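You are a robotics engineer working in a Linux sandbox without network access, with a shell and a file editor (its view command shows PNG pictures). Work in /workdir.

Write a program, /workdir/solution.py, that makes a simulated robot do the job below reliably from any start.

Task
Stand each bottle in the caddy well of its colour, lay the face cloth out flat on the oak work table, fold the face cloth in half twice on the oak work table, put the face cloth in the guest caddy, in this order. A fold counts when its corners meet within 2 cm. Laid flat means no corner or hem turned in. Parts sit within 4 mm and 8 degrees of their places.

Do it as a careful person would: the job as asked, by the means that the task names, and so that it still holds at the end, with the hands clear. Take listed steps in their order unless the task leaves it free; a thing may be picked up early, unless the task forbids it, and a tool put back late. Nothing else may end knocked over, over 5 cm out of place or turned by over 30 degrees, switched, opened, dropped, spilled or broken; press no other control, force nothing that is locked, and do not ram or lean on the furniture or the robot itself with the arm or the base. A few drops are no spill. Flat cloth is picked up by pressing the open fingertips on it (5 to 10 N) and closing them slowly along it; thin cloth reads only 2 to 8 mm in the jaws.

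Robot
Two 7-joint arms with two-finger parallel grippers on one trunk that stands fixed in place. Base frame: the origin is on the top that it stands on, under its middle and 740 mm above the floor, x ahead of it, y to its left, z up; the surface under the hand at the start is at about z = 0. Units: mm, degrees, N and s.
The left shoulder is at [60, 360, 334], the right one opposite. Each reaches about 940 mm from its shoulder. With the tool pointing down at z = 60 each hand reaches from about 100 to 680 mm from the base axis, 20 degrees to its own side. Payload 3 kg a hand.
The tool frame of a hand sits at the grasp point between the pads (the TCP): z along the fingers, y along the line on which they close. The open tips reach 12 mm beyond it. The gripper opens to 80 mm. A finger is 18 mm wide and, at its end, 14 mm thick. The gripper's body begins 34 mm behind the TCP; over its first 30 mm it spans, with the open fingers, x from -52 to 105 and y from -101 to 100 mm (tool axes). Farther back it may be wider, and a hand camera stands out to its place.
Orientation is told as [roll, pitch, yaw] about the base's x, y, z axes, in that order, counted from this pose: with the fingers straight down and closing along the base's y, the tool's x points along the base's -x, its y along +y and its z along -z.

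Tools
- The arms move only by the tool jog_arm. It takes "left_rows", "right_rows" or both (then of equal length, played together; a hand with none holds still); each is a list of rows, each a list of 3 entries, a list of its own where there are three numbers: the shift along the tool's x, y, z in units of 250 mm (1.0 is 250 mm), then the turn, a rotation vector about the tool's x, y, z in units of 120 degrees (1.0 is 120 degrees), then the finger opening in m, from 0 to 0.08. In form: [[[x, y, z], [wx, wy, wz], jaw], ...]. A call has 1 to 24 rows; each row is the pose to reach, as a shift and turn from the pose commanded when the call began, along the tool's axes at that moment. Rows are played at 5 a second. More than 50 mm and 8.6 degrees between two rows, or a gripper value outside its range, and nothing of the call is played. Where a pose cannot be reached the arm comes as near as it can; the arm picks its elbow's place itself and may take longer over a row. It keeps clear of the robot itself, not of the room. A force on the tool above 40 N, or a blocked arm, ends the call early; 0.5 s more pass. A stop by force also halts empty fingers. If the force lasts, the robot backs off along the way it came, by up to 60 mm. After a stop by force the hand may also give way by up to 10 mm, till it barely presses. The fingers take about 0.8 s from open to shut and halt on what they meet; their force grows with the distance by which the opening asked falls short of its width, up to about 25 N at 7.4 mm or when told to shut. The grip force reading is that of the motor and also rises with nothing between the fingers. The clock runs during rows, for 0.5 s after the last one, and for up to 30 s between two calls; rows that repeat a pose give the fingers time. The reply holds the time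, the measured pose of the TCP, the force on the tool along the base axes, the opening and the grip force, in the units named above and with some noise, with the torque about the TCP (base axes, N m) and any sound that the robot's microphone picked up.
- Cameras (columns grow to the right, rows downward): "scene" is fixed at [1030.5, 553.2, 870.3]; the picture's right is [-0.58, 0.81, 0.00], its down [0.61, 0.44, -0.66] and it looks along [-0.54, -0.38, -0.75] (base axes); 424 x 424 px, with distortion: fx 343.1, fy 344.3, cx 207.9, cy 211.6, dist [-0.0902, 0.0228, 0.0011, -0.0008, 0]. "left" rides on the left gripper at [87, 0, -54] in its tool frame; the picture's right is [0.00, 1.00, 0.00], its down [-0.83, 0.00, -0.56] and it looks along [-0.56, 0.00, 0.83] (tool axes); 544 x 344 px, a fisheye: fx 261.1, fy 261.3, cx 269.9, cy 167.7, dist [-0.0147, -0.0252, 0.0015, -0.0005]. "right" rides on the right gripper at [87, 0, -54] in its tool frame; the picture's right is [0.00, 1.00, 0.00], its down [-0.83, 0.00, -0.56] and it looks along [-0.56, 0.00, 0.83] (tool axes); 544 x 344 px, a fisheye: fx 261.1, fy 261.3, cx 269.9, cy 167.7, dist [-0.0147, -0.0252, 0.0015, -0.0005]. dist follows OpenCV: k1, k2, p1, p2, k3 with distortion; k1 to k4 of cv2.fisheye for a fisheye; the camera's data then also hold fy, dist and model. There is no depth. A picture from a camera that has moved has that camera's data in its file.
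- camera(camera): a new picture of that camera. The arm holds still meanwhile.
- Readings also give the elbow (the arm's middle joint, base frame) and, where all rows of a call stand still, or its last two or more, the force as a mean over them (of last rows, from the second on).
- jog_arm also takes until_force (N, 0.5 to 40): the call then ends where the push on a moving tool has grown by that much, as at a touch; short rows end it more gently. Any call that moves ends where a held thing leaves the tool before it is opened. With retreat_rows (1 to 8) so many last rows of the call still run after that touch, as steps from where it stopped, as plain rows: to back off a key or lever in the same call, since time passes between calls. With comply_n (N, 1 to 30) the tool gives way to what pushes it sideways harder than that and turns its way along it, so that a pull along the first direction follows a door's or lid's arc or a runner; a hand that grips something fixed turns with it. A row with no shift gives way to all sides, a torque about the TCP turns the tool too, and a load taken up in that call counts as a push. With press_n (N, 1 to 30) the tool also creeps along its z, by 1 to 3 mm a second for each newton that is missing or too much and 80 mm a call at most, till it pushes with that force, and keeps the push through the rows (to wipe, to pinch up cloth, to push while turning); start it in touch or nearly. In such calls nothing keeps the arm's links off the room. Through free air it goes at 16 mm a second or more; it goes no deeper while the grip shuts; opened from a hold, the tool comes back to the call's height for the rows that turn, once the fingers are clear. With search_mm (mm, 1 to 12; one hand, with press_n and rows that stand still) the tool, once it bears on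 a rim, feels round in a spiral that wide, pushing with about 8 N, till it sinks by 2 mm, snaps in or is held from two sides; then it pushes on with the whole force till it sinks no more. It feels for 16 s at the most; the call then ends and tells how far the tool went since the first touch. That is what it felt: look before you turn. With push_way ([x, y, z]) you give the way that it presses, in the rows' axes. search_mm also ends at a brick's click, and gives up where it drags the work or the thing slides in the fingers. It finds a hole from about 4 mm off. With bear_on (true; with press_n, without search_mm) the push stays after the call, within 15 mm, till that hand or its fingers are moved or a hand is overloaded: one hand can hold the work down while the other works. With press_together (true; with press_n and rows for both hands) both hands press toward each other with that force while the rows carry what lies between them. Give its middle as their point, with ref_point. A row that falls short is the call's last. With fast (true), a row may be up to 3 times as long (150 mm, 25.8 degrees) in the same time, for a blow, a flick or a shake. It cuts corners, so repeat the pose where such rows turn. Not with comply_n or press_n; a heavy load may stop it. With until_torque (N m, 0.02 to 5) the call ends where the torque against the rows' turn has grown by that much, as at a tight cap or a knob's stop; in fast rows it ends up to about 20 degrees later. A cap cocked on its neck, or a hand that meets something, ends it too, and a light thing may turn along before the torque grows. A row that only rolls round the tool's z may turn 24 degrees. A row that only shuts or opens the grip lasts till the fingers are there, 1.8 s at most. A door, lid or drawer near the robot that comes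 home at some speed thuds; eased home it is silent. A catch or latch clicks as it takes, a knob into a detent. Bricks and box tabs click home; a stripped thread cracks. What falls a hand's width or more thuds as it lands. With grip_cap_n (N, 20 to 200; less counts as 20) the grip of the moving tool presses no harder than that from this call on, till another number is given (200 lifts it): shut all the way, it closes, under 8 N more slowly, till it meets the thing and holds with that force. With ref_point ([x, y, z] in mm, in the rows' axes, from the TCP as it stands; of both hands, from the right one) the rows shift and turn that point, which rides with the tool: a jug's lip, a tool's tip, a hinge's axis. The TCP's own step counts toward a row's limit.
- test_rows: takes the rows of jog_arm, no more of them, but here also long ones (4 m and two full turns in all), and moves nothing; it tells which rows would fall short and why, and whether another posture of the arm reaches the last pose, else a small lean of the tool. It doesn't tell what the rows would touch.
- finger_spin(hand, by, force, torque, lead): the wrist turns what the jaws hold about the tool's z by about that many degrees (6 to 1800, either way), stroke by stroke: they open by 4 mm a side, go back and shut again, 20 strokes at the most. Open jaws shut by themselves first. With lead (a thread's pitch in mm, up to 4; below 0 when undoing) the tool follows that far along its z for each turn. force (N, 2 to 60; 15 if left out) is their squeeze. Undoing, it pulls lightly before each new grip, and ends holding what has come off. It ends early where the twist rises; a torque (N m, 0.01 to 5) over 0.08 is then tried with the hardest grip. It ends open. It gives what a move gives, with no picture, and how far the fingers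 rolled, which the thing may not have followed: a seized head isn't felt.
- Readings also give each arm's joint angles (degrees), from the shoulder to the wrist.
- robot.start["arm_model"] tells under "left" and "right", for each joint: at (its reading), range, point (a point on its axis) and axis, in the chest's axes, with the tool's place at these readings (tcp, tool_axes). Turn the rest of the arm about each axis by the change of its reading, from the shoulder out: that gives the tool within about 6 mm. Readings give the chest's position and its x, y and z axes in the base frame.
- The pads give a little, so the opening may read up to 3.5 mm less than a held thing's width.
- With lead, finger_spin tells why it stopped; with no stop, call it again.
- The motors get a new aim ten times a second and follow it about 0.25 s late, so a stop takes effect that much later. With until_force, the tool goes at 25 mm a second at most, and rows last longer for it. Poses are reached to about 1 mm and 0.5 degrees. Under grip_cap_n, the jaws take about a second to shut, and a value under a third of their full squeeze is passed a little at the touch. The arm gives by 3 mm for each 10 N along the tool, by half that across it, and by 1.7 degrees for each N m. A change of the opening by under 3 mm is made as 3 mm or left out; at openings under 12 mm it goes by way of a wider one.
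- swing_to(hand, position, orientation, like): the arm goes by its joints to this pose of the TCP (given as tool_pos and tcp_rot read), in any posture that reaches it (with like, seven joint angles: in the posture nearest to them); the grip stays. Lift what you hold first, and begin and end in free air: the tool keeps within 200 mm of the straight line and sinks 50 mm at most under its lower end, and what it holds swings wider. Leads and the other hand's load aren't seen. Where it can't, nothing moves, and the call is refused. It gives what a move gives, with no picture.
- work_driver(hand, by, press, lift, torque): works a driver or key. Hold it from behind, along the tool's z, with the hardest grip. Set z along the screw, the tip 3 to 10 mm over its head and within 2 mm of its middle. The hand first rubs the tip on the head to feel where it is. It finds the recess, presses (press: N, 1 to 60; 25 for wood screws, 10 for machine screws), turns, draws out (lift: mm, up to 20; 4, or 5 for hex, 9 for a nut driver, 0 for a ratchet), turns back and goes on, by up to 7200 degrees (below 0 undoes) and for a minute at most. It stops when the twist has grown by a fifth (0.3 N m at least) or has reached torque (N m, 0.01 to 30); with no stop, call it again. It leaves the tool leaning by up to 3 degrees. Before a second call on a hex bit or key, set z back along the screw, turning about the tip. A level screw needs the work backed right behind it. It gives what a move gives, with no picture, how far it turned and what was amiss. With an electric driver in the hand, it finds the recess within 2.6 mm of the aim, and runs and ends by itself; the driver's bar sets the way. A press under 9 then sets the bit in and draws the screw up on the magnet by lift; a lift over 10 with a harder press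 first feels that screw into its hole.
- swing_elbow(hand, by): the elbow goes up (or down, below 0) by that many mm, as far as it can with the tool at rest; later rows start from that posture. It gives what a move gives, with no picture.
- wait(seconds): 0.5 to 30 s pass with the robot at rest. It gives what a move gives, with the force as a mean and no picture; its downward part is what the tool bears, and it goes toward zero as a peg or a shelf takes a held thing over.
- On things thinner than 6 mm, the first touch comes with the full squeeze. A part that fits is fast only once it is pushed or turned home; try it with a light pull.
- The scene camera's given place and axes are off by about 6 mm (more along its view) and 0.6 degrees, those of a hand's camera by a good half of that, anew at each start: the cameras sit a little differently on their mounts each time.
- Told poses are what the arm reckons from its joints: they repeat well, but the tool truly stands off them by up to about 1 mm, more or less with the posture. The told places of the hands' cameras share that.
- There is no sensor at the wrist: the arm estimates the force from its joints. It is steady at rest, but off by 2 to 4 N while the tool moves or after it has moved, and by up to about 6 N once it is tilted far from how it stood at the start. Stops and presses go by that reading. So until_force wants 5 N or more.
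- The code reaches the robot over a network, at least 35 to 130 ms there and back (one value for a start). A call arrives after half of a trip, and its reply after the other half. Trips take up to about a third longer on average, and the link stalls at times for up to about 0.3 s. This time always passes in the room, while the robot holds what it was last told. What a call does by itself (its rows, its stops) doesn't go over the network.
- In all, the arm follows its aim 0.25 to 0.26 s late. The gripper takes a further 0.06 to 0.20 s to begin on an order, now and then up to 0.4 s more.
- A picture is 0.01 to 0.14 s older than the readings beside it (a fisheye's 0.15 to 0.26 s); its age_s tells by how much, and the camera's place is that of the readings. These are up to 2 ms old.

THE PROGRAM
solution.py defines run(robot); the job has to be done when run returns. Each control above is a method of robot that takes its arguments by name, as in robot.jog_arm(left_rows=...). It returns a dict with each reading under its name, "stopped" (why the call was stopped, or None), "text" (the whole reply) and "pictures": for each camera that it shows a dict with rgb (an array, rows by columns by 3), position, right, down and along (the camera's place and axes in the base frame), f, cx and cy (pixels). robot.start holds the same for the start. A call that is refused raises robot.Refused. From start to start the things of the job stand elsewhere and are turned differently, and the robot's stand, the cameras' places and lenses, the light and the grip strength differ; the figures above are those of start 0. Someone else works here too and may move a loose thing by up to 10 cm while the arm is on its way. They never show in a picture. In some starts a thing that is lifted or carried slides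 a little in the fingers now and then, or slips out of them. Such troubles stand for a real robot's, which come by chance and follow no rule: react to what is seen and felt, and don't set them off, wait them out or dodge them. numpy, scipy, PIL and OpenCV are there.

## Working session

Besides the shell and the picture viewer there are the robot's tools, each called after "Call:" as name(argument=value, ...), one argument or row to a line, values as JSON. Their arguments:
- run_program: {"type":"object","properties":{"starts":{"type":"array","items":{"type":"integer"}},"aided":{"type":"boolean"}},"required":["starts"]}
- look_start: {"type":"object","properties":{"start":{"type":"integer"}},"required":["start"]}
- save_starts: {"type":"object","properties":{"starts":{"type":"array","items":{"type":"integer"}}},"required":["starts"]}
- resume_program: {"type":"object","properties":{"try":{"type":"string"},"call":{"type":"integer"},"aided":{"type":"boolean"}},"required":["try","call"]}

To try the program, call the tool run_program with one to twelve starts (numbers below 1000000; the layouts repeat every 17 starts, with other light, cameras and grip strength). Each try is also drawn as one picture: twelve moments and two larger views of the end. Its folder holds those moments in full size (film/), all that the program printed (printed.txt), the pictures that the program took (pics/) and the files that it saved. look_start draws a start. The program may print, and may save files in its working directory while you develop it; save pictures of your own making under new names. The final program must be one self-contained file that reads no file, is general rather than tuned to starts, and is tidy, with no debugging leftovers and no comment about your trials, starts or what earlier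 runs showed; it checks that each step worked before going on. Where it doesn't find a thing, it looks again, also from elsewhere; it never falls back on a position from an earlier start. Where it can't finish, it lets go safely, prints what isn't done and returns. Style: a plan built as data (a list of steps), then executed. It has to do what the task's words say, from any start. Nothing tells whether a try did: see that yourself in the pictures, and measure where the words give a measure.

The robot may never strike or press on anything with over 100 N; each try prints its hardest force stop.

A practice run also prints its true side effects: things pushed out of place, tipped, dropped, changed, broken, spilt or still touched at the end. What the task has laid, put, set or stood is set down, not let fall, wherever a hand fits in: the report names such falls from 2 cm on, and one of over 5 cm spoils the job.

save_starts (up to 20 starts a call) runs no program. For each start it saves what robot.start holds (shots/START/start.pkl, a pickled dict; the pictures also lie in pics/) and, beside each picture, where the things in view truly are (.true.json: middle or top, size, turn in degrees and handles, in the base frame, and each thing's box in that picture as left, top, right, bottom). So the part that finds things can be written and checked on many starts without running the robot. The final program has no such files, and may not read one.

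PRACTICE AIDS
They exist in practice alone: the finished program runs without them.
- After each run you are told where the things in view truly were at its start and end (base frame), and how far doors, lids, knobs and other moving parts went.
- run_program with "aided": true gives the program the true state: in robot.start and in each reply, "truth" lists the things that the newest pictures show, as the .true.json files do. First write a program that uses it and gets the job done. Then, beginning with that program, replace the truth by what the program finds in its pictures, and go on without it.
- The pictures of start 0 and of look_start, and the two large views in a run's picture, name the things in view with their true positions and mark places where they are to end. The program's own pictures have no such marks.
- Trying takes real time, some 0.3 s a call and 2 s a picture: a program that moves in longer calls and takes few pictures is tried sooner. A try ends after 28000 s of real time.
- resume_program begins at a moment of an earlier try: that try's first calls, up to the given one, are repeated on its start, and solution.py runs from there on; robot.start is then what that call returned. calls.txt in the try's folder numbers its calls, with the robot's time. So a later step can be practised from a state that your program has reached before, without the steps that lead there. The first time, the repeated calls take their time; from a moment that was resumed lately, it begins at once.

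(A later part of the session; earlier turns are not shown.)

```bash
cd /workdir; cat src/60_rig.py src/70_job.py
```

```text
# ---------------------------------------------------------------- the robot

class Rig:
    """The robot, driven by poses in the base frame."""

    def __init__(self, robot):
        self.robot = robot
        self.state = dict(robot.start)
        self.jaw = {hand: 80.0 for hand in HANDS}
        self.mount = {hand: np.zeros(6) for hand in HANDS}
        self.gains = {hand: oak_gains(robot.start["pictures"][hand]["rgb"]) for hand in HANDS}

    def call(self, control, **arguments):
        reply = getattr(self.robot, control)(**arguments)
        self.state.update(reply)
        return reply

    def pose(self, hand):
        return np.array([*self.state[hand + "_tool_pos"], *self.state[hand + "_tcp_rot"]], float)

    def width(self, hand):
        return self.state[hand + "_width"]

    def look(self, hand):
        picture = self.call("camera", camera=hand)["pictures"][hand]
        return View(picture, self.mount[hand], self.gains[hand], self.width(hand))

    def play(self, tracks, **options):
        """Play lists of (pose, opening), one per hand. False if the robot stopped or fell short."""
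        for first in range(0, len(next(iter(tracks.values()))), 24):
            rows = {}
            for hand, track in tracks.items():
                here = self.pose(hand)
                back = axes(here).T
                rows[hand + "_rows"] = [
                    [(back @ (p[:3] - here[:3]) / 250).tolist(),
                     (Rotation.from_matrix(back @ axes(p)).as_rotvec(degrees=True) / 120).tolist(),
                     min(max(float(jaw), 0.0), 80.0) / 1000] for p, jaw in track[first:first + 24]]
                self.jaw[hand] = track[first:first + 24][-1][1]
            reply = self.call("jog_arm", **rows, **options)
            if "left the tool" in (reply["stopped"] or "") and "press_n" not in options:
                raise Setback("it slipped out of the fingers")
            if reply["stopped"] or "out of reach" in reply["text"]:
                return False
        return True

    def move(self, goals, jaw=None, step=42.0, rest=0, **options):
        """Move each named hand along straight lines through a pose or a list of poses."""
        legs = {hand: [self._unwound(hand, p) for p in (self.pose(hand), *np.atleast_2d(goal))] for hand, goal in goals.items()}
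        tracks = {hand: [] for hand in goals}
        for k in range(1, len(next(iter(legs.values())))):
            changes = [way[k] - way[k - 1] for way in legs.values()]
            count = max(1, *(math.ceil(max(length(c[:3]) / step, length(c[3:]) / 7.6)) for c in changes))
            for hand, way in legs.items():
                opening = self.jaw[hand] if jaw is None else jaw
                tracks[hand] += [(self._skirt(hand, p), opening) for p in np.linspace(way[k - 1], way[k], count + 1)[1:]]
        return self.play({hand: track + track[-1:] * rest for hand, track in tracks.items()}, **options)

    @staticmethod
    def _unwound(hand, p):
        """The same pose with its yaw counted the way that the wrist can turn."""
        return np.array([*p[:5], azimuth(hand, p) + 45 + wrist_turn(hand, p)])

    @staticmethod
    def _skirt(hand, p):
        """Bend a path outward where it would pass too near the arm's own base."""
        p = p.copy()
        outward = unit(p[:2] - SHOULDER[hand][:2])
        while stretch(hand, p) < STRETCH[0] - 8:
            p[:2] += outward
        return p

    def travel(self, goals, clearance=0.0, jaw=None, rest=2):
        """Go to poses over whatever stands lower than the TCP height `clearance`."""
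        for _ in range(2):
            ways = {}
            for hand, goal in goals.items():
                here = self.pose(hand)
                if length(goal[:2] - here[:2]) < 25:
                    ways[hand] = np.linspace(here, goal, 4)[1:] if len(goals) > 1 else [goal]
                else:
                    ways[hand] = [raised(here, max(clearance - here[2], 0)), raised(goal, max(clearance - goal[2], 0)), goal]
            if self.move(ways, jaw=jaw, rest=rest):
                return
        raise Failure("an arm could not get to its place")

    def settle(self, hand, goal, within=0.3):
        """Take out what is left of a small position error."""
        for _ in range(3):
            if length(self.pose(hand)[:3] - goal[:3]) <= within:
                return
            self.move({hand: goal}, rest=2)

    def grip(self, hands, opening):
        self.play({hand: [(self.pose(hand), opening)] * 3 for hand in hands})

    def touch(self, hand, goal, force=6.0, step=5.0):
        """Move gently toward a pose; True if something stopped the hand."""
        return not self.move({hand: goal}, step=step, until_force=force)

    def let_go(self):
        """Lower whatever a hand still holds until it is borne, open the fingers and lift the hand."""
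        for hand in HANDS:
            if self.jaw[hand] == 0:
                if self.width(hand) > 2:
                    self.touch(hand, at_level(self.pose(hand), 20.0))
                self.grip([hand], 60)
                self.move({hand: at_level(self.pose(hand), max(self.pose(hand)[2], 150.0))})


# ---------------------------------------------------------------- the job: caddy and bottles

PARK = {"left": pose((330, 600), 330), "right": pose((430, -470), 300, 60)}
OVERVIEW = pose((450, -20), 330, 0, 17)
CADDY_LOOKOUTS = [pose((420, -350), 300, 0, 20), pose((470, -200), 340, 0, 25), pose((470, -480), 340, 0, 25)]
BOTTLE_LOOKOUTS = [("right", pose((400, 190), 270, 90, 0)), ("left", pose((420, 420), 260, 0, 15)),
                   ("right", pose((450, -350), 300, 0, 25)), ("right", pose((360, -80), 300, 0, 34)),
                   ("left", pose((560, 330), 300, 0, 20)), ("right", pose((560, -200), 300, 90, 20))]
GRIP_HEIGHT, HOVER, CARRY = 56.0, 122.0, 155.0
ERECTING_PITCH = -22.0      # a lying bottle gripped at this pitch can be stood up with the hand clear of the table


class BottleWork:
    def __init__(self, rig):
        self.rig = rig
        self.caddy = None
        self.loose = {}         # the bottles outside the caddy, as last seen
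        self.stood = []
        self.overview = None
        self.laid_at = np.full(2, np.inf)

    def find_the_caddy(self):
        """Find the caddy; its wells also serve to correct the right camera's mount."""
        rig = self.rig
        for lookout in CADDY_LOOKOUTS:
            rig.travel({"right": lookout, "left": PARK["left"]}, 200, jaw=80)
            first = rig.look("right")
            caddy = find_caddy(first)
            if not caddy:
                continue
            views = [first]
            for out, left, z, yaw, pitch in ((0, 0, 150, -60, 20), (15, 0, 135, 0, 0), (0, -10, 150, 90, 20), (0, 60, 125, 90, 0)):
                rig.travel({"right": pose(caddy.point(out, left), z, caddy.yaw + yaw, pitch)})
                views.append(rig.look("right"))
            result = calibrate(views, caddy)
            if result:
                rig.mount["right"], self.caddy = result
                note("calib", *result)
                return
        raise Failure("the caddy was not found")

    def look_from(self, hand, lookout):
        self.clear_way(hand)
        self.rig.travel({hand: lookout}, 200, jaw=80)
        return self.rig.look(hand)

    def clear_way(self, hand):
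        """Take the other arm out of the way."""
        other = "left" if hand == "right" else "right"
        if length(self.rig.pose(other)[:3] - PARK[other][:3]) > 20:
            self.rig.travel({other: PARK[other]}, 180, rest=0)

    def follow_caddy(self):
        """Look whether the caddy still stands where it stood."""
        for lookout in CADDY_LOOKOUTS:
            caddy = find_caddy(self.look_from("right", lookout), self.caddy)
            if caddy:
                note("caddy", caddy.middle - self.caddy.middle, caddy.yaw)
                if length(caddy.middle - self.caddy.middle) > 3 or abs(caddy.yaw - self.caddy.yaw) > 2:
                    self.caddy = Caddy(caddy.middle, caddy.yaw, self.caddy.colours)
                return
        raise Failure("the caddy was not found again")

    def look_for_bottles(self):
        """Look round until each bottle that is still to be stood has been seen."""
        wanted = [colour for colour in HUES if colour not in self.stood and colour not in self.loose]
        best = {colour: (0.0, None) for colour in wanted}
        for hand, lookout in [("right", OVERVIEW)] + BOTTLE_LOOKOUTS:
            view = self.look_from(hand, lookout)
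            if lookout is OVERVIEW:
                self.overview = view
            for colour in wanted:
                found = find_bottle(view, colour, self.caddy)
                note("survey", colour, [(round(s, 2), b and b.middle[:2].round()) for s, b in found])
                best[colour] = max(best[colour], *found, key=lambda candidate: candidate[0])
            if all(score > 0.45 for score, _ in best.values()):
                break
        self.loose.update({colour: bottle for colour, (score, bottle) in best.items() if score > 0.25})
        if not self.loose:
            raise Failure("not found: the " + " and the ".join(wanted) + " bottle")

    def grips(self, bottle, obstacles):
        """Ways to grip a bottle within reach and clear of the obstacles, as (merit, hand, pose), best first."""
        if bottle.upright:
            point = at_height(bottle.foot[:2], max(GRIP_HEIGHT, bottle.foot[2] + 48))
            turns = (0, -20, 20, -40, 40, -65, 65, -90)
            options = [(abs(turn) / 30, "right", self.caddy.yaw + 90 + turn, 0) for turn in turns]
            options += [(4 + abs(turn) / 30 + pitch / 8, hand, azimuth(hand, point) + turn, pitch)
                        for hand in HANDS for turn in turns for pitch in (0, 10, 20, 30)]
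        else:
            point = bottle.foot + bottle.axis * min(bottle.shape[0] - 2, 48)
            point[2] = max(point[2], BOTTLE_RADIUS) + 2
            yaw = bearing(-bottle.axis)
            options = [(9 + pitch / 8 + 3 * (hand == "left"), hand, yaw + turn, pitch)
                       for hand in HANDS for turn in (0, 180) for pitch in (0, 20, 35)]
            if length(bottle.middle[:2] - self.laid_at) < 50:
                options.append((3, "right", yaw, ERECTING_PITCH))
        ranked = []
        for cost, hand, yaw, pitch in options:
            grip = pose(point, point[2], yaw, pitch)
            room = hand_room(grip, 52, obstacles)
            if room > 0 and reaches(hand, grip, at_level(grip, CARRY)):
                ranked.append((min(room, 7) - cost, hand, grip))
        return sorted(ranked, key=lambda option: -option[0])

    def obstacles(self, colour):
        others = [bottle for bottle in self.loose.values() if bottle.colour != colour]
        others += [self.seated(other) for other in self.stood]
        return np.concatenate([np.zeros((0, 3))] + [bottle.skin() for bottle in others])

    def seated(self, colour):
        return Bottle(colour, at_height(self.caddy.well(colour), CADDY_FLOOR), UP)

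    def easiest_bottle(self):
        merits = {}
        for colour, bottle in self.loose.items():
            for merit, _, grip in self.grips(bottle, self.obstacles(colour))[:1]:
                merits[colour] = merit - length(grip[:2] - SHOULDER["right"][:2]) / 40
        if not merits:
            self.loose.clear()
            raise Setback("no bottle is within reach")
        return max(merits, key=merits.get)

    def pick_bottle(self, colour):
        """Look closely at a bottle and grip it. Returns the hand, and the bottle in its tool's axes."""
        rig = self.rig
        bottle, sure, hand, hover, choice = self.loose.pop(colour), False, None, None, 0
        for _ in range(6):
            options = self.grips(bottle, self.obstacles(colour))
            options = [option for option in options if option[1] == hand] or options
            if not options:
                self.loose[colour] = bottle
                raise Setback(f"the {colour} bottle is out of reach")
            grip = options[0][2]
            if sure and options[0][1] == hand and length(grip[:2] - hover[:2]) < 15:
                break
            _, hand, hover = options[choice % len(options)]
            self.clear_way(hand)
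            rig.travel({hand: at_level(hover, HOVER)}, HOVER + 10, jaw=52)
            found, seen = examine_bottle(rig.look(hand), bottle, self.caddy)
            note("hover", colour, hand, hover[3:], found, seen and seen.middle, seen and seen.axis)
            if not seen:
                raise Setback(f"the {colour} bottle is not where it was seen")
            confirmed = choice > 0 and length(seen.foot - bottle.foot) < 7 and seen.axis @ bottle.axis > 0.95
            bottle, sure = seen, found > (0.5 if confirmed else 0.75)
            choice = 0 if sure else choice + 3
        else:
            raise Setback(f"the {colour} bottle is hard to make out")
        rig.move({hand: [at_level(grip, HOVER), raised(grip, 40)]})
        if not rig.touch(hand, grip, force=9):
            rig.settle(hand, grip, 0.5)
        here = rig.pose(hand)
        if here[2] < grip[2] + 6:
            rig.grip([hand], 0)
        if not 22 < rig.width(hand) < 31:
            rig.grip([hand], 52)
            rig.move({hand: at_level(here, HOVER)})
            raise Setback(f"the {colour} bottle was missed")
        held = bottle.in_tool(here)
        held.foot[1] = 0.0
        held.axis = unit([held.axis[0], 0.0, held.axis[2]])
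        if abs(grip[4] - ERECTING_PITCH) < 1:
            held = Bottle(colour, at_height(bottle.foot[:2], BOTTLE_RADIUS), at_height(heading(grip[5] + 180), 0.0)).in_tool(here)
        return hand, held

    def free_places(self):
        """Places on the table beside the caddy, those with most bare oak round them first."""
        grid = Grid((300.0, 720.0, -300.0, 400.0), 6.0)
        bare = cv2.blur(self.overview.at(self.overview.evidence("oak"), at_height(grid.xy, 0.0)), (3, 3)) > 0.5
        bare &= (grid.xy - self.caddy.middle) @ heading(self.caddy.yaw + 90) > CADDY_HALF_WIDTH
        for bottle in self.loose.values():
            bare &= np.linalg.norm(grid.xy - bottle.middle[:2], axis=2) > 40
        specks = cv2.morphologyEx((~bare).astype(np.uint8), cv2.MORPH_OPEN, np.ones((7, 7)))
        room = cv2.distanceTransform(np.pad(1 - specks, 1), cv2.DIST_L2, 5)[1:-1, 1:-1] * grid.cell
        merit = np.minimum(room, 115) - 0.05 * np.linalg.norm(grid.xy - (560, 50), axis=2)
        return grid.xy.reshape(-1, 2)[np.argsort(-merit.ravel())]

    def set_down(self, hand, held):
        """Put a bottle on a free place for a better grip: upright if this grip allows it, else lying."""
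        rig, here = self.rig, self.rig.pose(hand)
        upright = -30 < held.tool_pitch() < 75
        for place in self.free_places():
            away = azimuth(hand, place)
            if upright:
                goal = pose(place, 0.0, away + (165 if held.tool_pitch() > 45 else 0), held.tool_pitch())
            else:
                goal = pose(place, 0.0, away - 15 + here[5] - bearing(held.in_room(here).axis), here[4])
            goal[2] = -held.in_room(goal).skin()[:, 2].min()
            if reaches(hand, goal, at_level(goal, CARRY)) and reaches("right", pose(place, CARRY + 20), pose(place, 10.0)):
                break
        note("set down", held.colour, goal)
        rig.move({hand: [at_level(here, CARRY), at_level(goal, CARRY), raised(goal, 14)]})
        rig.touch(hand, raised(goal, -10), 6, step=3)
        here = rig.pose(hand)
        rig.grip([hand], 52)
        back = here - np.concatenate([60 * axes(here)[:, 2], np.zeros(3)])
        rig.move({hand: [back, at_level(back, CARRY), pose(back, CARRY, here[5])]})
        self.loose[held.colour] = held.in_room(here)
        self.laid_at = place

    def seat_bottle(self, held):
        """Stand a bottle that the right hand holds in its well. False if it still holds it."""
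        rig, colour, yaw = self.rig, held.colour, self.caddy.yaw + 90
        rig.travel({"right": pose(self.caddy.well(colour) + 40 * heading(yaw), CARRY, yaw)}, CARRY)
        view = rig.look("right")
        fitted = fit_held_bottle(view, rig.pose("right"), held)
        held.foot, held.axis = fitted.foot, fitted.axis
        traced = trace_well(view, self.caddy.well(colour), slack=8.0)
        note("well", colour, traced and traced[0] - self.caddy.well(colour))
        if traced:
            self.caddy.middle = self.caddy.middle + traced[0] - self.caddy.well(colour)
        if abs(held.tool_pitch()) > 4:
            return False
        foot = held.in_room(pose((0, 0), 0, yaw)).foot
        over = pose(self.caddy.well(colour) - foot[:2], WELL_TOP + 5 - foot[2], yaw)
        floor = CADDY_FLOOR - foot[2]
        rig.move({"right": [at_level(over, CARRY), over]}, rest=2)
        rig.settle("right", over, 0.25)
        rig.touch("right", at_level(over, floor - 4), 7, step=3)
        note("down", rig.pose("right")[2] - floor)
        if floor + 12 < rig.pose("right")[2] < over[2]:
            rig.play({"right": [(rig.pose("right"), 0)] * 24}, press_n=8, search_mm=4)
            note("search", rig.pose("right")[:2] - over[:2], rig.pose("right")[2] - floor)
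        if rig.pose("right")[2] > floor + 12:
            rig.move({"right": at_level(rig.pose("right"), CARRY)})
            return False
        rig.grip(["right"], 42)
        rig.move({"right": raised(rig.pose("right"), 70)}, rest=2)
        if not self.stands_in_well(rig.look("right"), colour):
            raise Setback(f"the {colour} bottle is not in its well")
        self.stood.append(colour)
        return True

    def stands_in_well(self, view, colour):
        bottle = self.seated(colour)
        found, fitted = fit_bottle(view, bottle, bottle.freedom()[:2], above=WELL_TOP + 4)
        cap = np.concatenate([bottle.skin()[-16:] - h * UP for h in (5.0, 10.0, 15.0)])
        note("stands", colour, found, fitted.foot - bottle.foot, view.at(view.evidence(colour), cap).mean())
        return (found > 0.6 and length(fitted.foot - bottle.foot) < 5) or view.at(view.evidence(colour), cap).mean() > 0.4

    def stand_a_bottle(self):
        """Stand the easiest of the loose bottles in its well."""
        for _ in range(10):
            try:
                if len(self.loose) + len(self.stood) < len(HUES):
                    self.look_for_bottles()
                hand, held = self.pick_bottle(self.easiest_bottle())
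                for_the_well = hand == "right" and abs(held.tool_pitch()) < 4
                if for_the_well and (self.seat_bottle(held) or self.seat_bottle(held)):
                    return
                self.set_down(hand, held)
                if for_the_well:
                    self.follow_caddy()
            except Setback as setback:
                note("SETBACK", setback)
                self.rig.let_go()
        raise Failure("a bottle could not be stood in its well")
```

```bash
cd /workdir; cat src/80_clothwork.py dev/m1.py dev/hook.py dev/mk.sh dev/lg.sh dev/multi.py dev/l1.py
```

```text
# ---------------------------------------------------------------- the job: the cloth

@dataclass
class Nip:
    """A way to pinch up an edge of cloth."""
    opening: float
    outside: float          # how far beyond the edge the outer finger comes down
    tilt: float             # roll that puts the outer finger lower
    scoop: float            # 1: the inner finger keeps its place while the jaws close; 0: both move alike


TOP_LAYER = Nip(42, 14, 0, 0)
ONE_LAYER = Nip(36, 4, 4, 1)
TWO_LAYERS = Nip(48, 4, 9, 1)
SPINE = Nip(36, 6, 0, 0)
WORK_X, WORK_BESIDE = 420.0, 350.0      # where the cloth is worked on: ahead of the robot and beside the caddy's middle
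HEM_INSET = 18.0
P = dict(short={"left": 26, "right": 33}, off=7, short2=33, high=80, back=10, end=0)


@dataclass
class Edge:
    """A place on an edge of the cloth, and how a hand comes to it."""
    point: np.ndarray
    inward: np.ndarray
    yaw: float
    pitch: float = 0.0

    def tool(self, nip, z):
        side = np.sign(heading(self.yaw + 90) @ self.inward)
        p = pose(self.point + (nip.opening / 2 - nip.outside) * self.inward, z, self.yaw, self.pitch, side * nip.tilt)
        p[:2] -= 12 * axes(p)[:2, 2]
        return p


def hem_edges(run, inset=HEM_INSET):
    """The places for both hands near the ends of an anticlockwise stretch of the rim."""
    along = unit(run[-1] - run[0])
    ends = [run[np.argmin(np.abs((run - end) @ along - way * inset))] for end, way in ((run[0], 1), (run[-1], -1))]
    right, left = sorted(ends, key=lambda end: end[1])
    return {"left": Edge(left, across(along), bearing(right - left)), "right": Edge(right, across(along), bearing(left - right))}


def side_lengths(corners):
    return np.linalg.norm(np.roll(corners, -1, 0) - corners, axis=1)


def arc(start, end, height, count=14):
    """Poses along a bow from one pose to another."""
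    t = np.linspace(0, 1, count + 1)[1:, None]
    change = np.concatenate([end[:5] - start[:5], [wrap(end[5] - start[5])]])
    return start + change * (0.5 * t + 0.25 * (1 - np.cos(np.pi * t))) + np.sin(np.pi * t) * [0, 0, height, 0, 0, 0]


class ClothWork:
    def __init__(self, rig, bottles):
        self.rig, self.bottles = rig, bottles
        self.outline = None

    @property
    def work_y(self):
        return self.bottles.caddy.bay[1] + WORK_BESIDE

    def survey(self, z=6.0):
        """Trace the cloth from above, moving the camera until all of it shows."""
        places = [self.outline.middle] if self.outline else []
        places += [(340, self.work_y - 60), (540, self.work_y), (400, 300), self.bottles.caddy.bay]
        for _ in range(6):
            if not places:
                break
            x, y = places.pop(0)
            lookout = pose((max(x + 20, 340), y), 320, 0, 17)
            while stretch("right", lookout) > STRETCH[1] - 20:
                lookout[:2] -= 10 * heading(azimuth("right", lookout))
            outline = trace_cloth(self.bottles.look_from("right", lookout), z)
            if outline and outline.whole:
                self.outline = outline
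                return outline
            if outline:
                places.insert(0, outline.middle + 40 * unit(outline.middle - (x, y)))
        raise Failure("the cloth was not found")

    def within_reach(self, hand, *poses):
        standing = self.bottles.obstacles(None)
        return reaches(hand, *poses) and all(hand_room(p, 60, standing) > 2 for p in poses)

    def can_nip(self, edges, nip):
        return all(self.within_reach(hand, edge.tool(nip, 15), edge.tool(nip, 110)) for hand, edge in edges.items())

    def come_down(self, goals, opening, thickness):
        """Bring the open fingertips onto the cloth, having looked that it still lies where it lay."""
        rig = self.rig
        if len(goals) == 1:
            self.bottles.clear_way(*goals)
        rig.travel({hand: at_level(goal, 110) for hand, goal in goals.items()}, 110, jaw=opening)
        watcher = "right" if "right" in goals else "left"
        if not self.outline.still_there(rig.look(watcher), goals[watcher][:2]):
            raise Setback("the cloth has been moved")
        rig.move({hand: at_level(goal, thickness + 22) for hand, goal in goals.items()})
        for hand, goal in goals.items():
            rig.touch(hand, at_level(goal, 8), 5, 4)

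    def pinch(self, edges, nip, thickness):
        rig = self.rig
        self.come_down({hand: edge.tool(nip, 0) for hand, edge in edges.items()}, nip.opening, thickness)
        openings = [nip.opening] * 4 + list(np.arange(nip.opening - 4, 13, -4)) + [0] * 3
        follow = [nip.scoop * (nip.opening - max(opening, 10)) / 2 for opening in openings]
        tracks = {hand: [(shifted(rig.pose(hand), by * edge.inward), opening) for by, opening in zip(follow, openings)]
                  for hand, edge in edges.items()}
        if not rig.play(tracks, press_n=7):
            rig.grip(edges, 0)
        note("nip", [(round(rig.pose(h)[2], 1), rig.width(h)) for h in edges])
        if min(rig.width(hand) for hand in edges) < 2:
            raise Setback("the fingers closed on nothing")

    def release(self, outward, opening):
        """Open so that the inner finger stays where it is, and lift the hand."""
        rig = self.rig
        openings = list(np.arange(20, opening + 1, 11)) + [opening] * 2
        rig.play({hand: [(shifted(rig.pose(hand), (jaw - rig.width(hand)) / 2 * way), jaw) for jaw in openings]
                  for hand, way in outward.items()})
        rig.move({hand: raised(rig.pose(hand), 70) for hand in outward}, step=25)

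    def slide(self, point, way, goal, new_way, thickness):
        """Press on the cloth at a point and slide it to a goal, turning the direction `way` on it to `new_way`."""
        rig = self.rig
        options = [(hand, pose(point, 20, way + turn, pitch), pose(goal, 20, way + turn + wrap(new_way - way), pitch))
                   for pitch in (0, 20) for turn in (0, 180, 90, -90) for hand in HANDS]
        for hand, start, end in options:
            if self.within_reach(hand, *np.linspace(start, end, 8)):
                break
        else:
            raise Setback("the cloth cannot be slid")
        start[:2] -= 12 * axes(start)[:2, 2]
        end[:2] -= 12 * axes(end)[:2, 2]
        self.come_down({hand: start}, 80, thickness)
        rig.move({hand: at_level(end, rig.pose(hand)[2])}, step=15, press_n=4, rest=1)
        rig.move({hand: at_level(end, 110)})
        self.outline.rim += goal - point

    def lay_out(self, hands, height):
        """Lift what the hands hold until it hangs free, and lay it down by drawing it away from the robot."""
        rig = self.rig
        span = CLOTH_SIDE - 40 if len(hands) == 2 else 0.0

        def poses(hand, path):
            side = 1 if hand == "left" else -1
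            return [pose((x, self.work_y + side * span / 2), z, -90 * side) for x, z in path]

        rig.move({hand: at_level(rig.pose(hand), max(rig.pose(hand)[2], 120)) for hand in hands}, step=25)
        rig.move({hand: poses(hand, [(400, height)]) for hand in hands}, step=30, rest=3)
        path = [(370, 320), (380, 290), (440, 220), (520, 140), (600, 60), (640, 24)]
        rig.move({hand: poses(hand, path) for hand in hands}, step=25, rest=2)
        self.release({hand: heading(0) for hand in hands}, 64)
        self.outline.rim += (510, self.work_y) - self.outline.middle

    def is_rectangle(self, depth, width, slack):
        corners, misfit = self.outline.quad()
        note("quad", corners.round(1).tolist(), side_lengths(corners), misfit, "cloth")
        return misfit < slack and (np.abs(side_lengths(corners) - [depth, width] * 2) < slack).all()

    def spread(self):
        """Lay the cloth out flat where it can be folded."""
        for _ in range(8):
            outline = self.survey()
            if self.is_rectangle(CLOTH_SIDE, CLOTH_SIDE, 14):
                return
            hem = min(outline.hems(), key=lambda run: run[:, 0].mean())
            edges = hem_edges(hem)
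            note("hem", hem[0], hem[-1], len(outline.hems()), self.can_nip(edges, TOP_LAYER))
            if self.can_nip(edges, TOP_LAYER):
                self.pinch(edges, TOP_LAYER, 25)
                self.lay_out(HANDS, 340)
            else:
                inward = edges["left"].inward
                self.slide((hem[0] + hem[-1]) / 2 + 50 * inward, bearing(inward), np.array([WORK_X, self.work_y]), 0.0, 30)
        raise Failure("the cloth could not be laid flat")

    def fold_once(self):
        """Fold the far hem onto the near one."""
        rig = self.rig
        near_right, far_right, far_left, near_left = self.outline.quad()[0]
        edges = hem_edges(np.linspace(far_right, far_left, 301))
        targets = hem_edges(np.linspace(near_left, near_right, 301))
        self.pinch(edges, ONE_LAYER, 8)
        leftward = unit(near_left - near_right)
        ends = {hand: pose(edge.point + P["short"][hand] * edge.inward + P["off"] * leftward, 28, edge.yaw) for hand, edge in targets.items()}
        rig.move({hand: arc(rig.pose(hand), ends[hand], 80) for hand in HANDS}, rest=2)
        self.release({hand: -edge.inward for hand, edge in targets.items()}, 64)
        self.outline.rim -= (75, 0)
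        self.survey(10)
        ok = self.is_rectangle(CLOTH_SIDE / 2, CLOTH_SIDE, 18)
        gaps("FOLD1", ok)

    def fold_again(self):
        """Fold the right end onto the left one."""
        rig = self.rig
        near_right, far_right, far_left, near_left = self.outline.quad()[0]
        start, end = (near + 0.44 * (far - near) for near, far in ((near_right, far_right), (near_left, far_left)))
        way = unit(end - start)
        self.pinch({"right": Edge(start, way, bearing(way) - 90)}, TWO_LAYERS, 14)
        rig.move({"right": arc(rig.pose("right"), pose(end - P["short2"] * way, 38, bearing(way) - 90), 80)}, rest=2)
        self.release({"right": way}, 75)
        self.outline.rim += 75 * way
        self.survey(15)
        ok = self.is_rectangle(CLOTH_SIDE / 2, CLOTH_SIDE / 2, 22)
        gaps("FOLD2", ok)

    def stow(self):
        """Slide the folded cloth beside the bay, then draw it over the wall by its spine."""
        rig, caddy = self.rig, self.bottles.caddy
        left = heading(caddy.yaw + 90)
        corners = self.outline.quad()[0]
        self.slide(corners.mean(0), bearing(corners[1:3].sum(0) - corners[::3].sum(0)), caddy.bay + 240 * left, caddy.yaw, 30)
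        corners = self.survey(15).quad()[0]
        self.is_rectangle(CLOTH_SIDE / 2, CLOTH_SIDE / 2, 22)
        gaps("SLID", True)
        spine = corners[:2].mean(0)
        self.pinch({"right": Edge(spine, left, caddy.yaw, 20)}, SPINE, 30)
        here = rig.pose("right")
        way = caddy.bay - corners.mean(0) + P["end"] * left

        def at(share, aside, z):
            return at_level(shifted(here, share * way + aside * left), z)

        high = P["high"]
        rig.move({"right": [at(0, -10, high), at(1, 70, high), at(1, 20 - P["back"], 0.5 * high + 20), at(1, -P["back"], here[2] + 8)]}, step=15, rest=2)
        if P["back"]:
            rig.move({"right": at(1, 0, here[2] + 8)}, step=6, rest=2)
        self.release({"right": -left}, 53)
        self.outline.rim += way
        self.survey(20)
        ok = self.is_rectangle(CLOTH_SIDE / 2, CLOTH_SIDE / 2, 22)
        gaps("STOWED", ok, self.outline.middle - caddy.bay)
_seat = BottleWork.seat_bottle; _cnt = [0]
def _seat2(self, held):
    _cnt[0] += 1
    if 100 <= START < 200 and _cnt[0] in (2, 5):
        r = self.rig; f = np.random.RandomState(START + _cnt[0]).uniform(0.25, 0.8); p = r.pose('right')
        r.travel({'right': pose(p[:2] + f * (self.caddy.well(held.colour) - p[:2]), CARRY, 90)}, CARRY, rest=0)
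        r.grip(['right'], 50); raise Setback('induced')
    return _seat(self, held)
BottleWork.seat_bottle = _seat2
def run(robot):
    rig = Rig(robot); job = BottleWork(rig); cloth = ClothWork(rig, job)
    job.find_the_caddy()
    for k in range(5):
        job.stand_a_bottle()
    job.follow_caddy()
    note('STATE', repr((rig.mount['right'].tolist(), rig.gains['right'].tolist(), rig.gains['left'].tolist(), job.caddy.middle.tolist(), float(job.caddy.yaw), job.caddy.colours)))
    P.update([dict(high=70, back=0), dict(high=70, back=18), dict(high=90, back=0), dict(high=90, back=18), dict(high=115, back=0), dict(high=140, back=0)][START % 6])
    note(P)
    cloth.spread(); cloth.fold_once(); cloth.fold_again(); cloth.stow()


import pickle as _pk, time as _tm
np.set_printoptions(precision=2, suppress=True, linewidth=200)
_T0 = _tm.time()
_NAMES = dict(orange='after sun', blue='bath foam', green='hand wash', pink='bath salts', purple='shampoo')
_LOG = open('log.txt', 'w')
_RIG = [None]; _N = [0]; _C = [0]
def truth(name):
    out = {}
    for t in _RIG[0].state.get('truth') or []:
        if t['name'] == name: out.update(t)
    return out
def note(*a):
    r = _RIG[0]
    extra = ''
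    for x in a:
        if isinstance(x, str) and x in _NAMES:
            t = truth(_NAMES[x] + ' bottle')
            if t: extra = f"TRUE {t['centre'][:2]} {t['foot_top_z'][0]} tilt {t['tilt']}"
        if isinstance(x, str) and x == 'cloth':
            t = truth('face cloth')
            if t: extra = f"TRUE {[[int(v) for v in c] for c in t['own_corners']]} top {t['top_z']} open {t['lies_open']}"
    print(f"[{r.state['t']:.0f}s w{_tm.time() - _T0:.0f} c{_C[0]} p{_N[0]}]", *[round(float(x), 2) if isinstance(x, (float, np.floating)) else x for x in a], extra, file=_LOG, flush=True)
_init, _call = Rig.__init__, Rig.call
def _init2(self, robot):
    _RIG[0] = self; _init(self, robot)
def _call2(self, control, **k):
    rep = _call(self, control, **k); _C[0] += 1
    if control == 'camera':
        _N[0] += 1
        cam = k['camera']; pic = dict(rep['pictures'][cam])
        if cam != 'scene': pic.update(opening=self.width(cam), mount=self.mount[cam], gains=self.gains[cam], pose=self.pose(cam), hand=cam)
        _pk.dump((pic, rep.get('truth')), open(f'p{_N[0]:03d}.pkl', 'wb'))
        cv2.imwrite(f'my_p{_N[0]:03d}.png', pic['rgb'][:, :, ::-1])
    odd = [l for l in rep['text'].split('\n') if not l.startswith(('left_', 'right_', 't:', 'chest', 'left j', 'right j')) and 'changed by as much as was asked' not in l and 'stops so far' not in l and l.strip()]
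    if odd and control != 'camera': note('!', control, [o[:230] for o in odd])
    return rep
Rig.__init__, Rig.call = _init2, _call2

import os
START = int(os.getcwd().split('start')[-1].split('_')[0]) if 'start' in os.getcwd() else 0
def gaps(tag, *a):
    t = truth('face cloth')
    if not t: return note(tag, *a)
    c = np.array(t['own_corners'], float); bay = truth('guest caddy').get('top', [0, 0, 0])
    g = [c[1] - c[0], c[2] - c[3]] if tag == 'FOLD1' else list(c[1:] - c[0]) + [round(max(length(p[:2] - q[:2]) for p in c for q in c))]
    note(tag, *g, '|', *a, *(['mid', np.array(t['centre'][:2]) - bay[:2], 'bay', bay[:2], 'top', t['top_z']] if tag == 'STOWED' else []))
#!/bin/bash
cd /workdir; { cat src/*.py dev/hook.py; for n in "$@"; do cat dev/$n.py; done; } > solution.py; python3 -m py_compile solution.py
#!/bin/bash
for d in $(ls -d /workdir/runs/$1* | sort -V); do echo "== ${d##*/}"; cut -d' ' -f5- $d/log.txt | grep -E "${2:-.}" | sed -E 's/\. / /g; s/\.\]/]/g; s/ +/ /g; s/\[ /[/g' | cut -c1-${3:-170}; done
import sys, glob, os
from PIL import Image, ImageDraw
run, tags = sys.argv[1], sys.argv[2].split(',')
sc = float(sys.argv[3]) if len(sys.argv) > 3 else 0.75
ds = sorted(glob.glob(f'/workdir/runs/{run}*'), key=lambda d: int(d.split('start')[-1].split('_')[0]))
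if len(sys.argv) > 4: ds = [d for d in ds if d.split('start')[-1] in sys.argv[4].split(',')]
w, h = int(480 * sc), int(344 * sc)
W = Image.new('RGB', (w * len(tags), h * len(ds)))
for i, d in enumerate(ds):
    for j, t in enumerate(tags):
        f = f'{d}/my_p{int(t):03d}.png'
        if not os.path.exists(f): continue
        im = Image.open(f)
        im = im.crop((32, 0, 512, 344)).resize((w, h), Image.LANCZOS) if im.width == 544 else im.resize((h, h))
        ImageDraw.Draw(im).text((3, 3), d.split('/')[-1] + ' ' + t, fill=(255, 255, 0))
        W.paste(im, (j * w, i * h))
W.save('/tmp/a.png')
def run(robot):
    robot.start['pictures'] = {h: dict(rgb=np.zeros((10, 10, 3), np.uint8)) for h in HANDS}
    r = Rig(robot)
    r.mount['right'] = np.array([0.5277, -1.39, -7.96, -0.268, -0.149, 0.211])
    for p in [pose((450, -60), 330, 0, 30), pose((516, -77), 130, 0, 0), pose((516, -77), 110, 90, 0), pose((516, -77), 150, 45, 25)]:
        r.travel({'right': p}, 150, jaw=80); r.look('right'); note('blue')
    print(truth('bath foam bottle'))
    for y, pt in ((0, -70), (45, -70), (90, -70)):
        here = r.pose('right'); g = pose((560, -20), 110, y, pt); back = axes(here).T
        rep = robot.test_rows(right_rows=[[(back @ (g[:3] - here[:3]) / 250).tolist(), (Rotation.from_matrix(back @ axes(g)).as_rotvec(degrees=True) / 120).tolist(), 0.08]])
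        print(rep.keys(), rep['text'][:400])
```

Call:
run_program(
  starts=[6,11,12,15,19,20],
  aided=true,
)

```text
start 6: the program ran to its end; ended at 365 s after 174 calls; force stops 0; side effects: none; picture: runs/018_start6/film.png
truly, at the start (base frame, mm): after sun bottle middle [363.0, 325.0, 44.0], turned -102.0 degrees; bath foam bottle middle [443.0, 205.0, 44.0], turned -93.0 degrees; hand wash bottle middle [492.0, 422.0, 39.0], turned -167.0 degrees; bath salts bottle middle [363.0, 205.0, 37.0], turned -75.0 degrees; shampoo bottle middle [403.0, 265.0, 44.0], turned -66.0 degrees; face cloth middle [376.0, -90.0, 12.0], its own corners [[428.0, 26.0, 3.0], [343.0, 78.0, 3.0], [289.0, -205.0, 10.0], [402.0, -256.0, 6.0]], 42% lying open; oak work table top [353.0, -50.0, 0.0], turned -90.0 degrees; guest caddy top [340.0, -375.0, 5.0], turned -90.0 degrees; toiletries tray middle [403.0, 265.0, 6.0], turned -90.0 degrees; yellow t-shirt middle [641.0, -421.0, 32.0], its own corners (two of the hem, then the upper outer ends) [[562.0, -425.0, 1.0], [634.0, -417.0, 1.0], [690.0, -519.0, 1.0], [586.0, -344.0, 1.0]], the middle of its top edge [725.0, -443.0, 5.0], 20% lying open; guest caddy middle [378.0, -375.0, 14.0], turned -90.0 degrees
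truly, at the end (base frame, mm): after sun bottle middle [489.0, -300.0, 44.0], turned -99.0 degrees; bath foam bottle middle [491.0, -344.0, 44.0], turned -91.0 degrees; hand wash bottle middle [493.0, -388.0, 44.0], turned 155.0 degrees; bath salts bottle middle [495.0, -432.0, 37.0], turned -72.0 degrees; shampoo bottle middle [497.0, -476.0, 44.0], turned -63.0 degrees; face cloth middle [337.0, -394.0, 17.0], its own corners [[266.0, -316.0, 8.0], [262.0, -321.0, 14.0], [271.0, -320.0, 20.0], [262.0, -340.0, 26.0]], 26% lying open; oak work table top [353.0, -50.0, 0.0], turned -90.0 degrees; guest caddy top [337.0, -394.0, 5.0], turned -88.0 degrees; guest caddy middle [374.0, -392.0, 14.0], turned -88.0 degrees; yellow t-shirt middle [641.0, -421.0, 32.0], its own corners (two of the hem, then the upper outer ends) [[562.0, -425.0, 1.0], [634.0, -417.0, 1.0], [690.0, -519.0, 1.0], [586.0, -344.0, 1.0]], the middle of its top edge [725.0, -443.0, 5.0], 20% lying open

start 11: the program ran to its end; ended at 390 s after 197 calls; force stops 0; side effects: none; picture: runs/018_start11/film.png
truly, at the start (base frame, mm): after sun bottle middle [313.0, 375.0, 44.0], turned -102.0 degrees; bath foam bottle middle [393.0, 255.0, 44.0], turned -93.0 degrees; hand wash bottle middle [382.0, 469.0, 39.0], turned 18.0 degrees; bath salts bottle middle [313.0, 255.0, 37.0], turned -75.0 degrees; shampoo bottle middle [353.0, 315.0, 44.0], turned -66.0 degrees; face cloth middle [311.0, -40.0, 12.0], its own corners [[367.0, 74.0, 3.0], [284.0, 128.0, 3.0], [222.0, -153.0, 10.0], [330.0, -206.0, 8.0]], 42% lying open; oak work table top [303.0, 0.0, 0.0], turned -90.0 degrees; guest caddy top [290.0, -325.0, 5.0], turned -90.0 degrees; toiletries tray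 middle [353.0, 315.0, 6.0], turned -90.0 degrees
truly, at the end (base frame, mm): after sun bottle middle [439.0, -249.0, 44.0], turned -135.0 degrees; bath foam bottle middle [442.0, -293.0, 44.0], turned -92.0 degrees; hand wash bottle middle [443.0, -337.0, 44.0], turned -31.0 degrees; bath salts bottle middle [445.0, -381.0, 37.0], turned -73.0 degrees; shampoo bottle middle [446.0, -425.0, 44.0], turned -63.0 degrees; face cloth middle [295.0, -350.0, 17.0], its own corners [[224.0, -274.0, 8.0], [227.0, -273.0, 16.0], [233.0, -271.0, 21.0], [224.0, -290.0, 27.0]], 26% lying open; oak work table top [303.0, 0.0, 0.0], turned -90.0 degrees; guest caddy top [288.0, -342.0, 5.0], turned -88.0 degrees; guest caddy middle [325.0, -341.0, 14.0], turned -88.0 degrees; yellow t-shirt middle [591.0, -371.0, 32.0], its own corners (two of the hem, then the upper outer ends) [[512.0, -376.0, 1.0], [584.0, -367.0, 1.0], [640.0, -469.0, 1.0], [536.0, -294.0, 1.0]], the middle of its top edge [675.0, -393.0, 5.0], 20% lying open; toiletries tray middle [353.0, 315.0, 6.0], turned -90.0 degrees

start 12: the program ran to its end; ended at 366 s after 178 calls; force stops 0; side effects: none; picture: runs/018_start12/film.png
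truly, at the start (base frame, mm): after sun bottle middle [325.0, 279.0, 44.0], turned -111.0 degrees; bath foam bottle middle [385.0, 148.0, 44.0], turned -102.0 degrees; hand wash bottle middle [438.0, 372.0, 39.0], turned 166.0 degrees; bath salts bottle middle [306.0, 161.0, 37.0], turned -84.0 degrees; shampoo bottle middle [355.0, 213.0, 44.0], turned -75.0 degrees; face cloth middle [327.0, -117.0, 12.0], its own corners [[385.0, -5.0, 3.0], [303.0, 51.0, 3.0], [234.0, -228.0, 10.0], [350.0, -286.0, 3.0]], 43% lying open; oak work table top [303.0, -100.0, 0.0], turned -90.0 degrees; guest caddy top [291.0, -425.0, 5.0], turned -90.0 degrees; toiletries tray middle [355.0, 213.0, 6.0], turned -99.0 degrees; yellow t-shirt middle [591.0, -471.0, 32.0], its own corners (two of the hem, then the upper outer ends) [[512.0, -475.0, 1.0], [584.0, -467.0, 1.0], [640.0, -569.0, 1.0], [536.0, -394.0, 1.0]], the middle of its top edge [675.0, -493.0, 5.0], 20% lying open; guest caddy middle [328.0, -425.0, 14.0], turned -90.0 degrees; clock case tray middle [503.0, -190.0, -180.0], turned -90.0 degrees
truly, at the end (base frame, mm): after sun bottle middle [437.0, -349.0, 44.0], turned -109.0 degrees; bath foam bottle middle [440.0, -393.0, 44.0], turned -100.0 degrees; hand wash bottle middle [442.0, -438.0, 44.0], turned 134.0 degrees; bath salts bottle middle [444.0, -481.0, 37.0], turned -81.0 degrees; shampoo bottle middle [446.0, -525.0, 44.0], turned -73.0 degrees; face cloth middle [279.0, -448.0, 17.0], its own corners [[202.0, -381.0, 8.0], [199.0, -385.0, 16.0], [205.0, -377.0, 18.0], [202.0, -399.0, 28.0]], 26% lying open; oak work table top [303.0, -100.0, 0.0], turned -90.0 degrees; guest caddy top [286.0, -443.0, 5.0], turned -88.0 degrees; guest caddy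 middle [324.0, -442.0, 14.0], turned -88.0 degrees; yellow t-shirt middle [591.0, -471.0, 32.0], its own corners (two of the hem, then the upper outer ends) [[512.0, -475.0, 1.0], [584.0, -467.0, 1.0], [640.0, -569.0, 1.0], [536.0, -394.0, 1.0]], the middle of its top edge [675.0, -493.0, 5.0], 20% lying open

start 15: the program ran to its end; ended at 353 s after 170 calls; force stops 0; side effects: none; picture: runs/018_start15/film.png
truly, at the start (base frame, mm): after sun bottle middle [313.0, 275.0, 44.0], turned -102.0 degrees; bath foam bottle middle [393.0, 155.0, 44.0], turned -93.0 degrees; hand wash bottle middle [354.0, 347.0, 39.0], turned 39.0 degrees; bath salts bottle middle [313.0, 155.0, 37.0], turned -75.0 degrees; shampoo bottle middle [353.0, 215.0, 44.0], turned -66.0 degrees; face cloth middle [345.0, -77.0, 12.0], its own corners [[398.0, 38.0, 3.0], [313.0, 91.0, 3.0], [257.0, -191.0, 10.0], [376.0, -245.0, 3.0]], 42% lying open; oak work table top [303.0, -100.0, 0.0], turned -90.0 degrees; guest caddy top [291.0, -425.0, 5.0], turned -90.0 degrees; toiletries tray middle [353.0, 215.0, 6.0], turned -90.0 degrees; yellow t-shirt middle [591.0, -471.0, 32.0], its own corners (two of the hem, then the upper outer ends) [[512.0, -475.0, 1.0], [584.0, -467.0, 1.0], [640.0, -569.0, 1.0], [536.0, -394.0, 1.0]], the middle of its top edge [675.0, -493.0, 5.0], 20% lying open
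truly, at the end (base frame, mm): after sun bottle middle [441.0, -351.0, 44.0], turned -99.0 degrees; bath foam bottle middle [442.0, -395.0, 44.0], turned -91.0 degrees; hand wash bottle middle [444.0, -439.0, 44.0], turned 41.0 degrees; bath salts bottle middle [445.0, -481.0, 37.0], turned -73.0 degrees; shampoo bottle middle [447.0, -527.0, 44.0], turned -63.0 degrees; face cloth middle [285.0, -458.0, 18.0], its own corners [[210.0, -396.0, 8.0], [211.0, -386.0, 15.0], [208.0, -394.0, 19.0], [202.0, -408.0, 27.0]], 25% lying open; oak work table top [303.0, -100.0, 0.0], turned -90.0 degrees; guest caddy top [288.0, -443.0, 5.0], turned -88.0 degrees; guest caddy middle [325.0, -442.0, 14.0], turned -88.0 degrees; yellow t-shirt middle [591.0, -471.0, 32.0], its own corners (two of the hem, then the upper outer ends) [[512.0, -475.0, 1.0], [584.0, -467.0, 1.0], [640.0, -569.0, 1.0], [536.0, -394.0, 1.0]], the middle of its top edge [675.0, -493.0, 5.0], 20% lying open

start 19: the program ran to its end; ended at 406 s after 190 calls; force stops 0; side effects: none; picture: runs/018_start19/film.png
truly, at the start (base frame, mm): after sun bottle middle [377.0, 324.0, 44.0], turned -103.0 degrees; bath foam bottle middle [455.0, 202.0, 44.0], turned -94.0 degrees; hand wash bottle middle [481.0, 394.0, 39.0], turned -160.0 degrees; bath salts bottle middle [375.0, 204.0, 37.0], turned -76.0 degrees; shampoo bottle middle [416.0, 263.0, 44.0], turned -67.0 degrees; face cloth middle [364.0, -104.0, 14.0], its own corners [[428.0, 6.0, 3.0], [347.0, 65.0, 3.0], [267.0, -209.0, 11.0], [363.0, -264.0, 36.0]], 42% lying open; oak work table top [353.0, -50.0, 0.0], turned -90.0 degrees; guest caddy top [340.0, -375.0, 5.0], turned -90.0 degrees; toiletries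 tray middle [416.0, 263.0, 6.0], turned -91.0 degrees; yellow t-shirt middle [641.0, -421.0, 32.0], its own corners (two of the hem, then the upper outer ends) [[562.0, -426.0, 1.0], [634.0, -417.0, 1.0], [690.0, -519.0, 1.0], [586.0, -344.0, 1.0]], the middle of its top edge [725.0, -443.0, 5.0], 20% lying open
truly, at the end (base frame, mm): after sun bottle middle [490.0, -306.0, 44.0], turned -100.0 degrees; bath foam bottle middle [491.0, -350.0, 44.0], turned -93.0 degrees; hand wash bottle middle [494.0, -396.0, 44.0], turned 170.0 degrees; bath salts bottle middle [496.0, -438.0, 37.0], turned -78.0 degrees; shampoo bottle middle [497.0, -484.0, 44.0], turned -65.0 degrees; face cloth middle [339.0, -416.0, 18.0], its own corners [[266.0, -343.0, 8.0], [267.0, -343.0, 16.0], [272.0, -339.0, 19.0], [264.0, -357.0, 27.0]], 26% lying open; oak work table top [353.0, -50.0, 0.0], turned -90.0 degrees; guest caddy top [338.0, -401.0, 5.0], turned -88.0 degrees; guest caddy middle [375.0, -399.0, 14.0], turned -88.0 degrees; yellow t-shirt middle [641.0, -421.0, 32.0], its own corners (two of the hem, then the upper outer ends) [[562.0, -426.0, 1.0], [634.0, -417.0, 1.0], [690.0, -519.0, 1.0], [586.0, -344.0, 1.0]], the middle of its top edge [725.0, -443.0, 5.0], 20% lying open

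start 20: the program ran to its end; ended at 460 s after 218 calls; force stops 0; side effects: none; picture: runs/018_start20/film.png
truly, at the start (base frame, mm): after sun bottle middle [311.0, 320.0, 44.0], turned -100.0 degrees; bath foam bottle middle [396.0, 203.0, 44.0], turned -91.0 degrees; hand wash bottle middle [405.0, 411.0, 39.0], turned -153.0 degrees; bath salts bottle middle [316.0, 200.0, 37.0], turned -73.0 degrees; shampoo bottle middle [354.0, 262.0, 44.0], turned -64.0 degrees; face cloth middle [315.0, -39.0, 12.0], its own corners [[377.0, 72.0, 3.0], [297.0, 131.0, 3.0], [218.0, -146.0, 10.0], [332.0, -209.0, 3.0]], 42% lying open; oak work table top [303.0, -50.0, 0.0], turned -90.0 degrees; toiletries tray middle [354.0, 262.0, 6.0], turned -88.0 degrees; yellow t-shirt middle [591.0, -421.0, 32.0], its own corners (two of the hem, then the upper outer ends) [[512.0, -426.0, 1.0], [584.0, -417.0, 1.0], [640.0, -519.0, 1.0], [536.0, -344.0, 1.0]], the middle of its top edge [675.0, -443.0, 5.0], 20% lying open
truly, at the end (base frame, mm): after sun bottle middle [439.0, -303.0, 44.0], turned -116.0 degrees; bath foam bottle middle [441.0, -346.0, 44.0], turned -88.0 degrees; hand wash bottle middle [443.0, -390.0, 44.0], turned 171.0 degrees; bath salts bottle middle [444.0, -434.0, 37.0], turned -70.0 degrees; shampoo bottle middle [445.0, -478.0, 44.0], turned -61.0 degrees; face cloth middle [286.0, -404.0, 18.0], its own corners [[211.0, -333.0, 8.0], [214.0, -339.0, 14.0], [213.0, -331.0, 18.0], [205.0, -352.0, 26.0]], 26% lying open; oak work table top [303.0, -50.0, 0.0], turned -90.0 degrees; guest caddy top [287.0, -396.0, 5.0], turned -88.0 degrees; guest caddy middle [325.0, -395.0, 14.0], turned -88.0 degrees; yellow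 t-shirt middle [591.0, -421.0, 32.0], its own corners (two of the hem, then the upper outer ends) [[512.0, -426.0, 1.0], [584.0, -417.0, 1.0], [640.0, -519.0, 1.0], [536.0, -344.0, 1.0]], the middle of its top edge [675.0, -443.0, 5.0], 20% lying open
```

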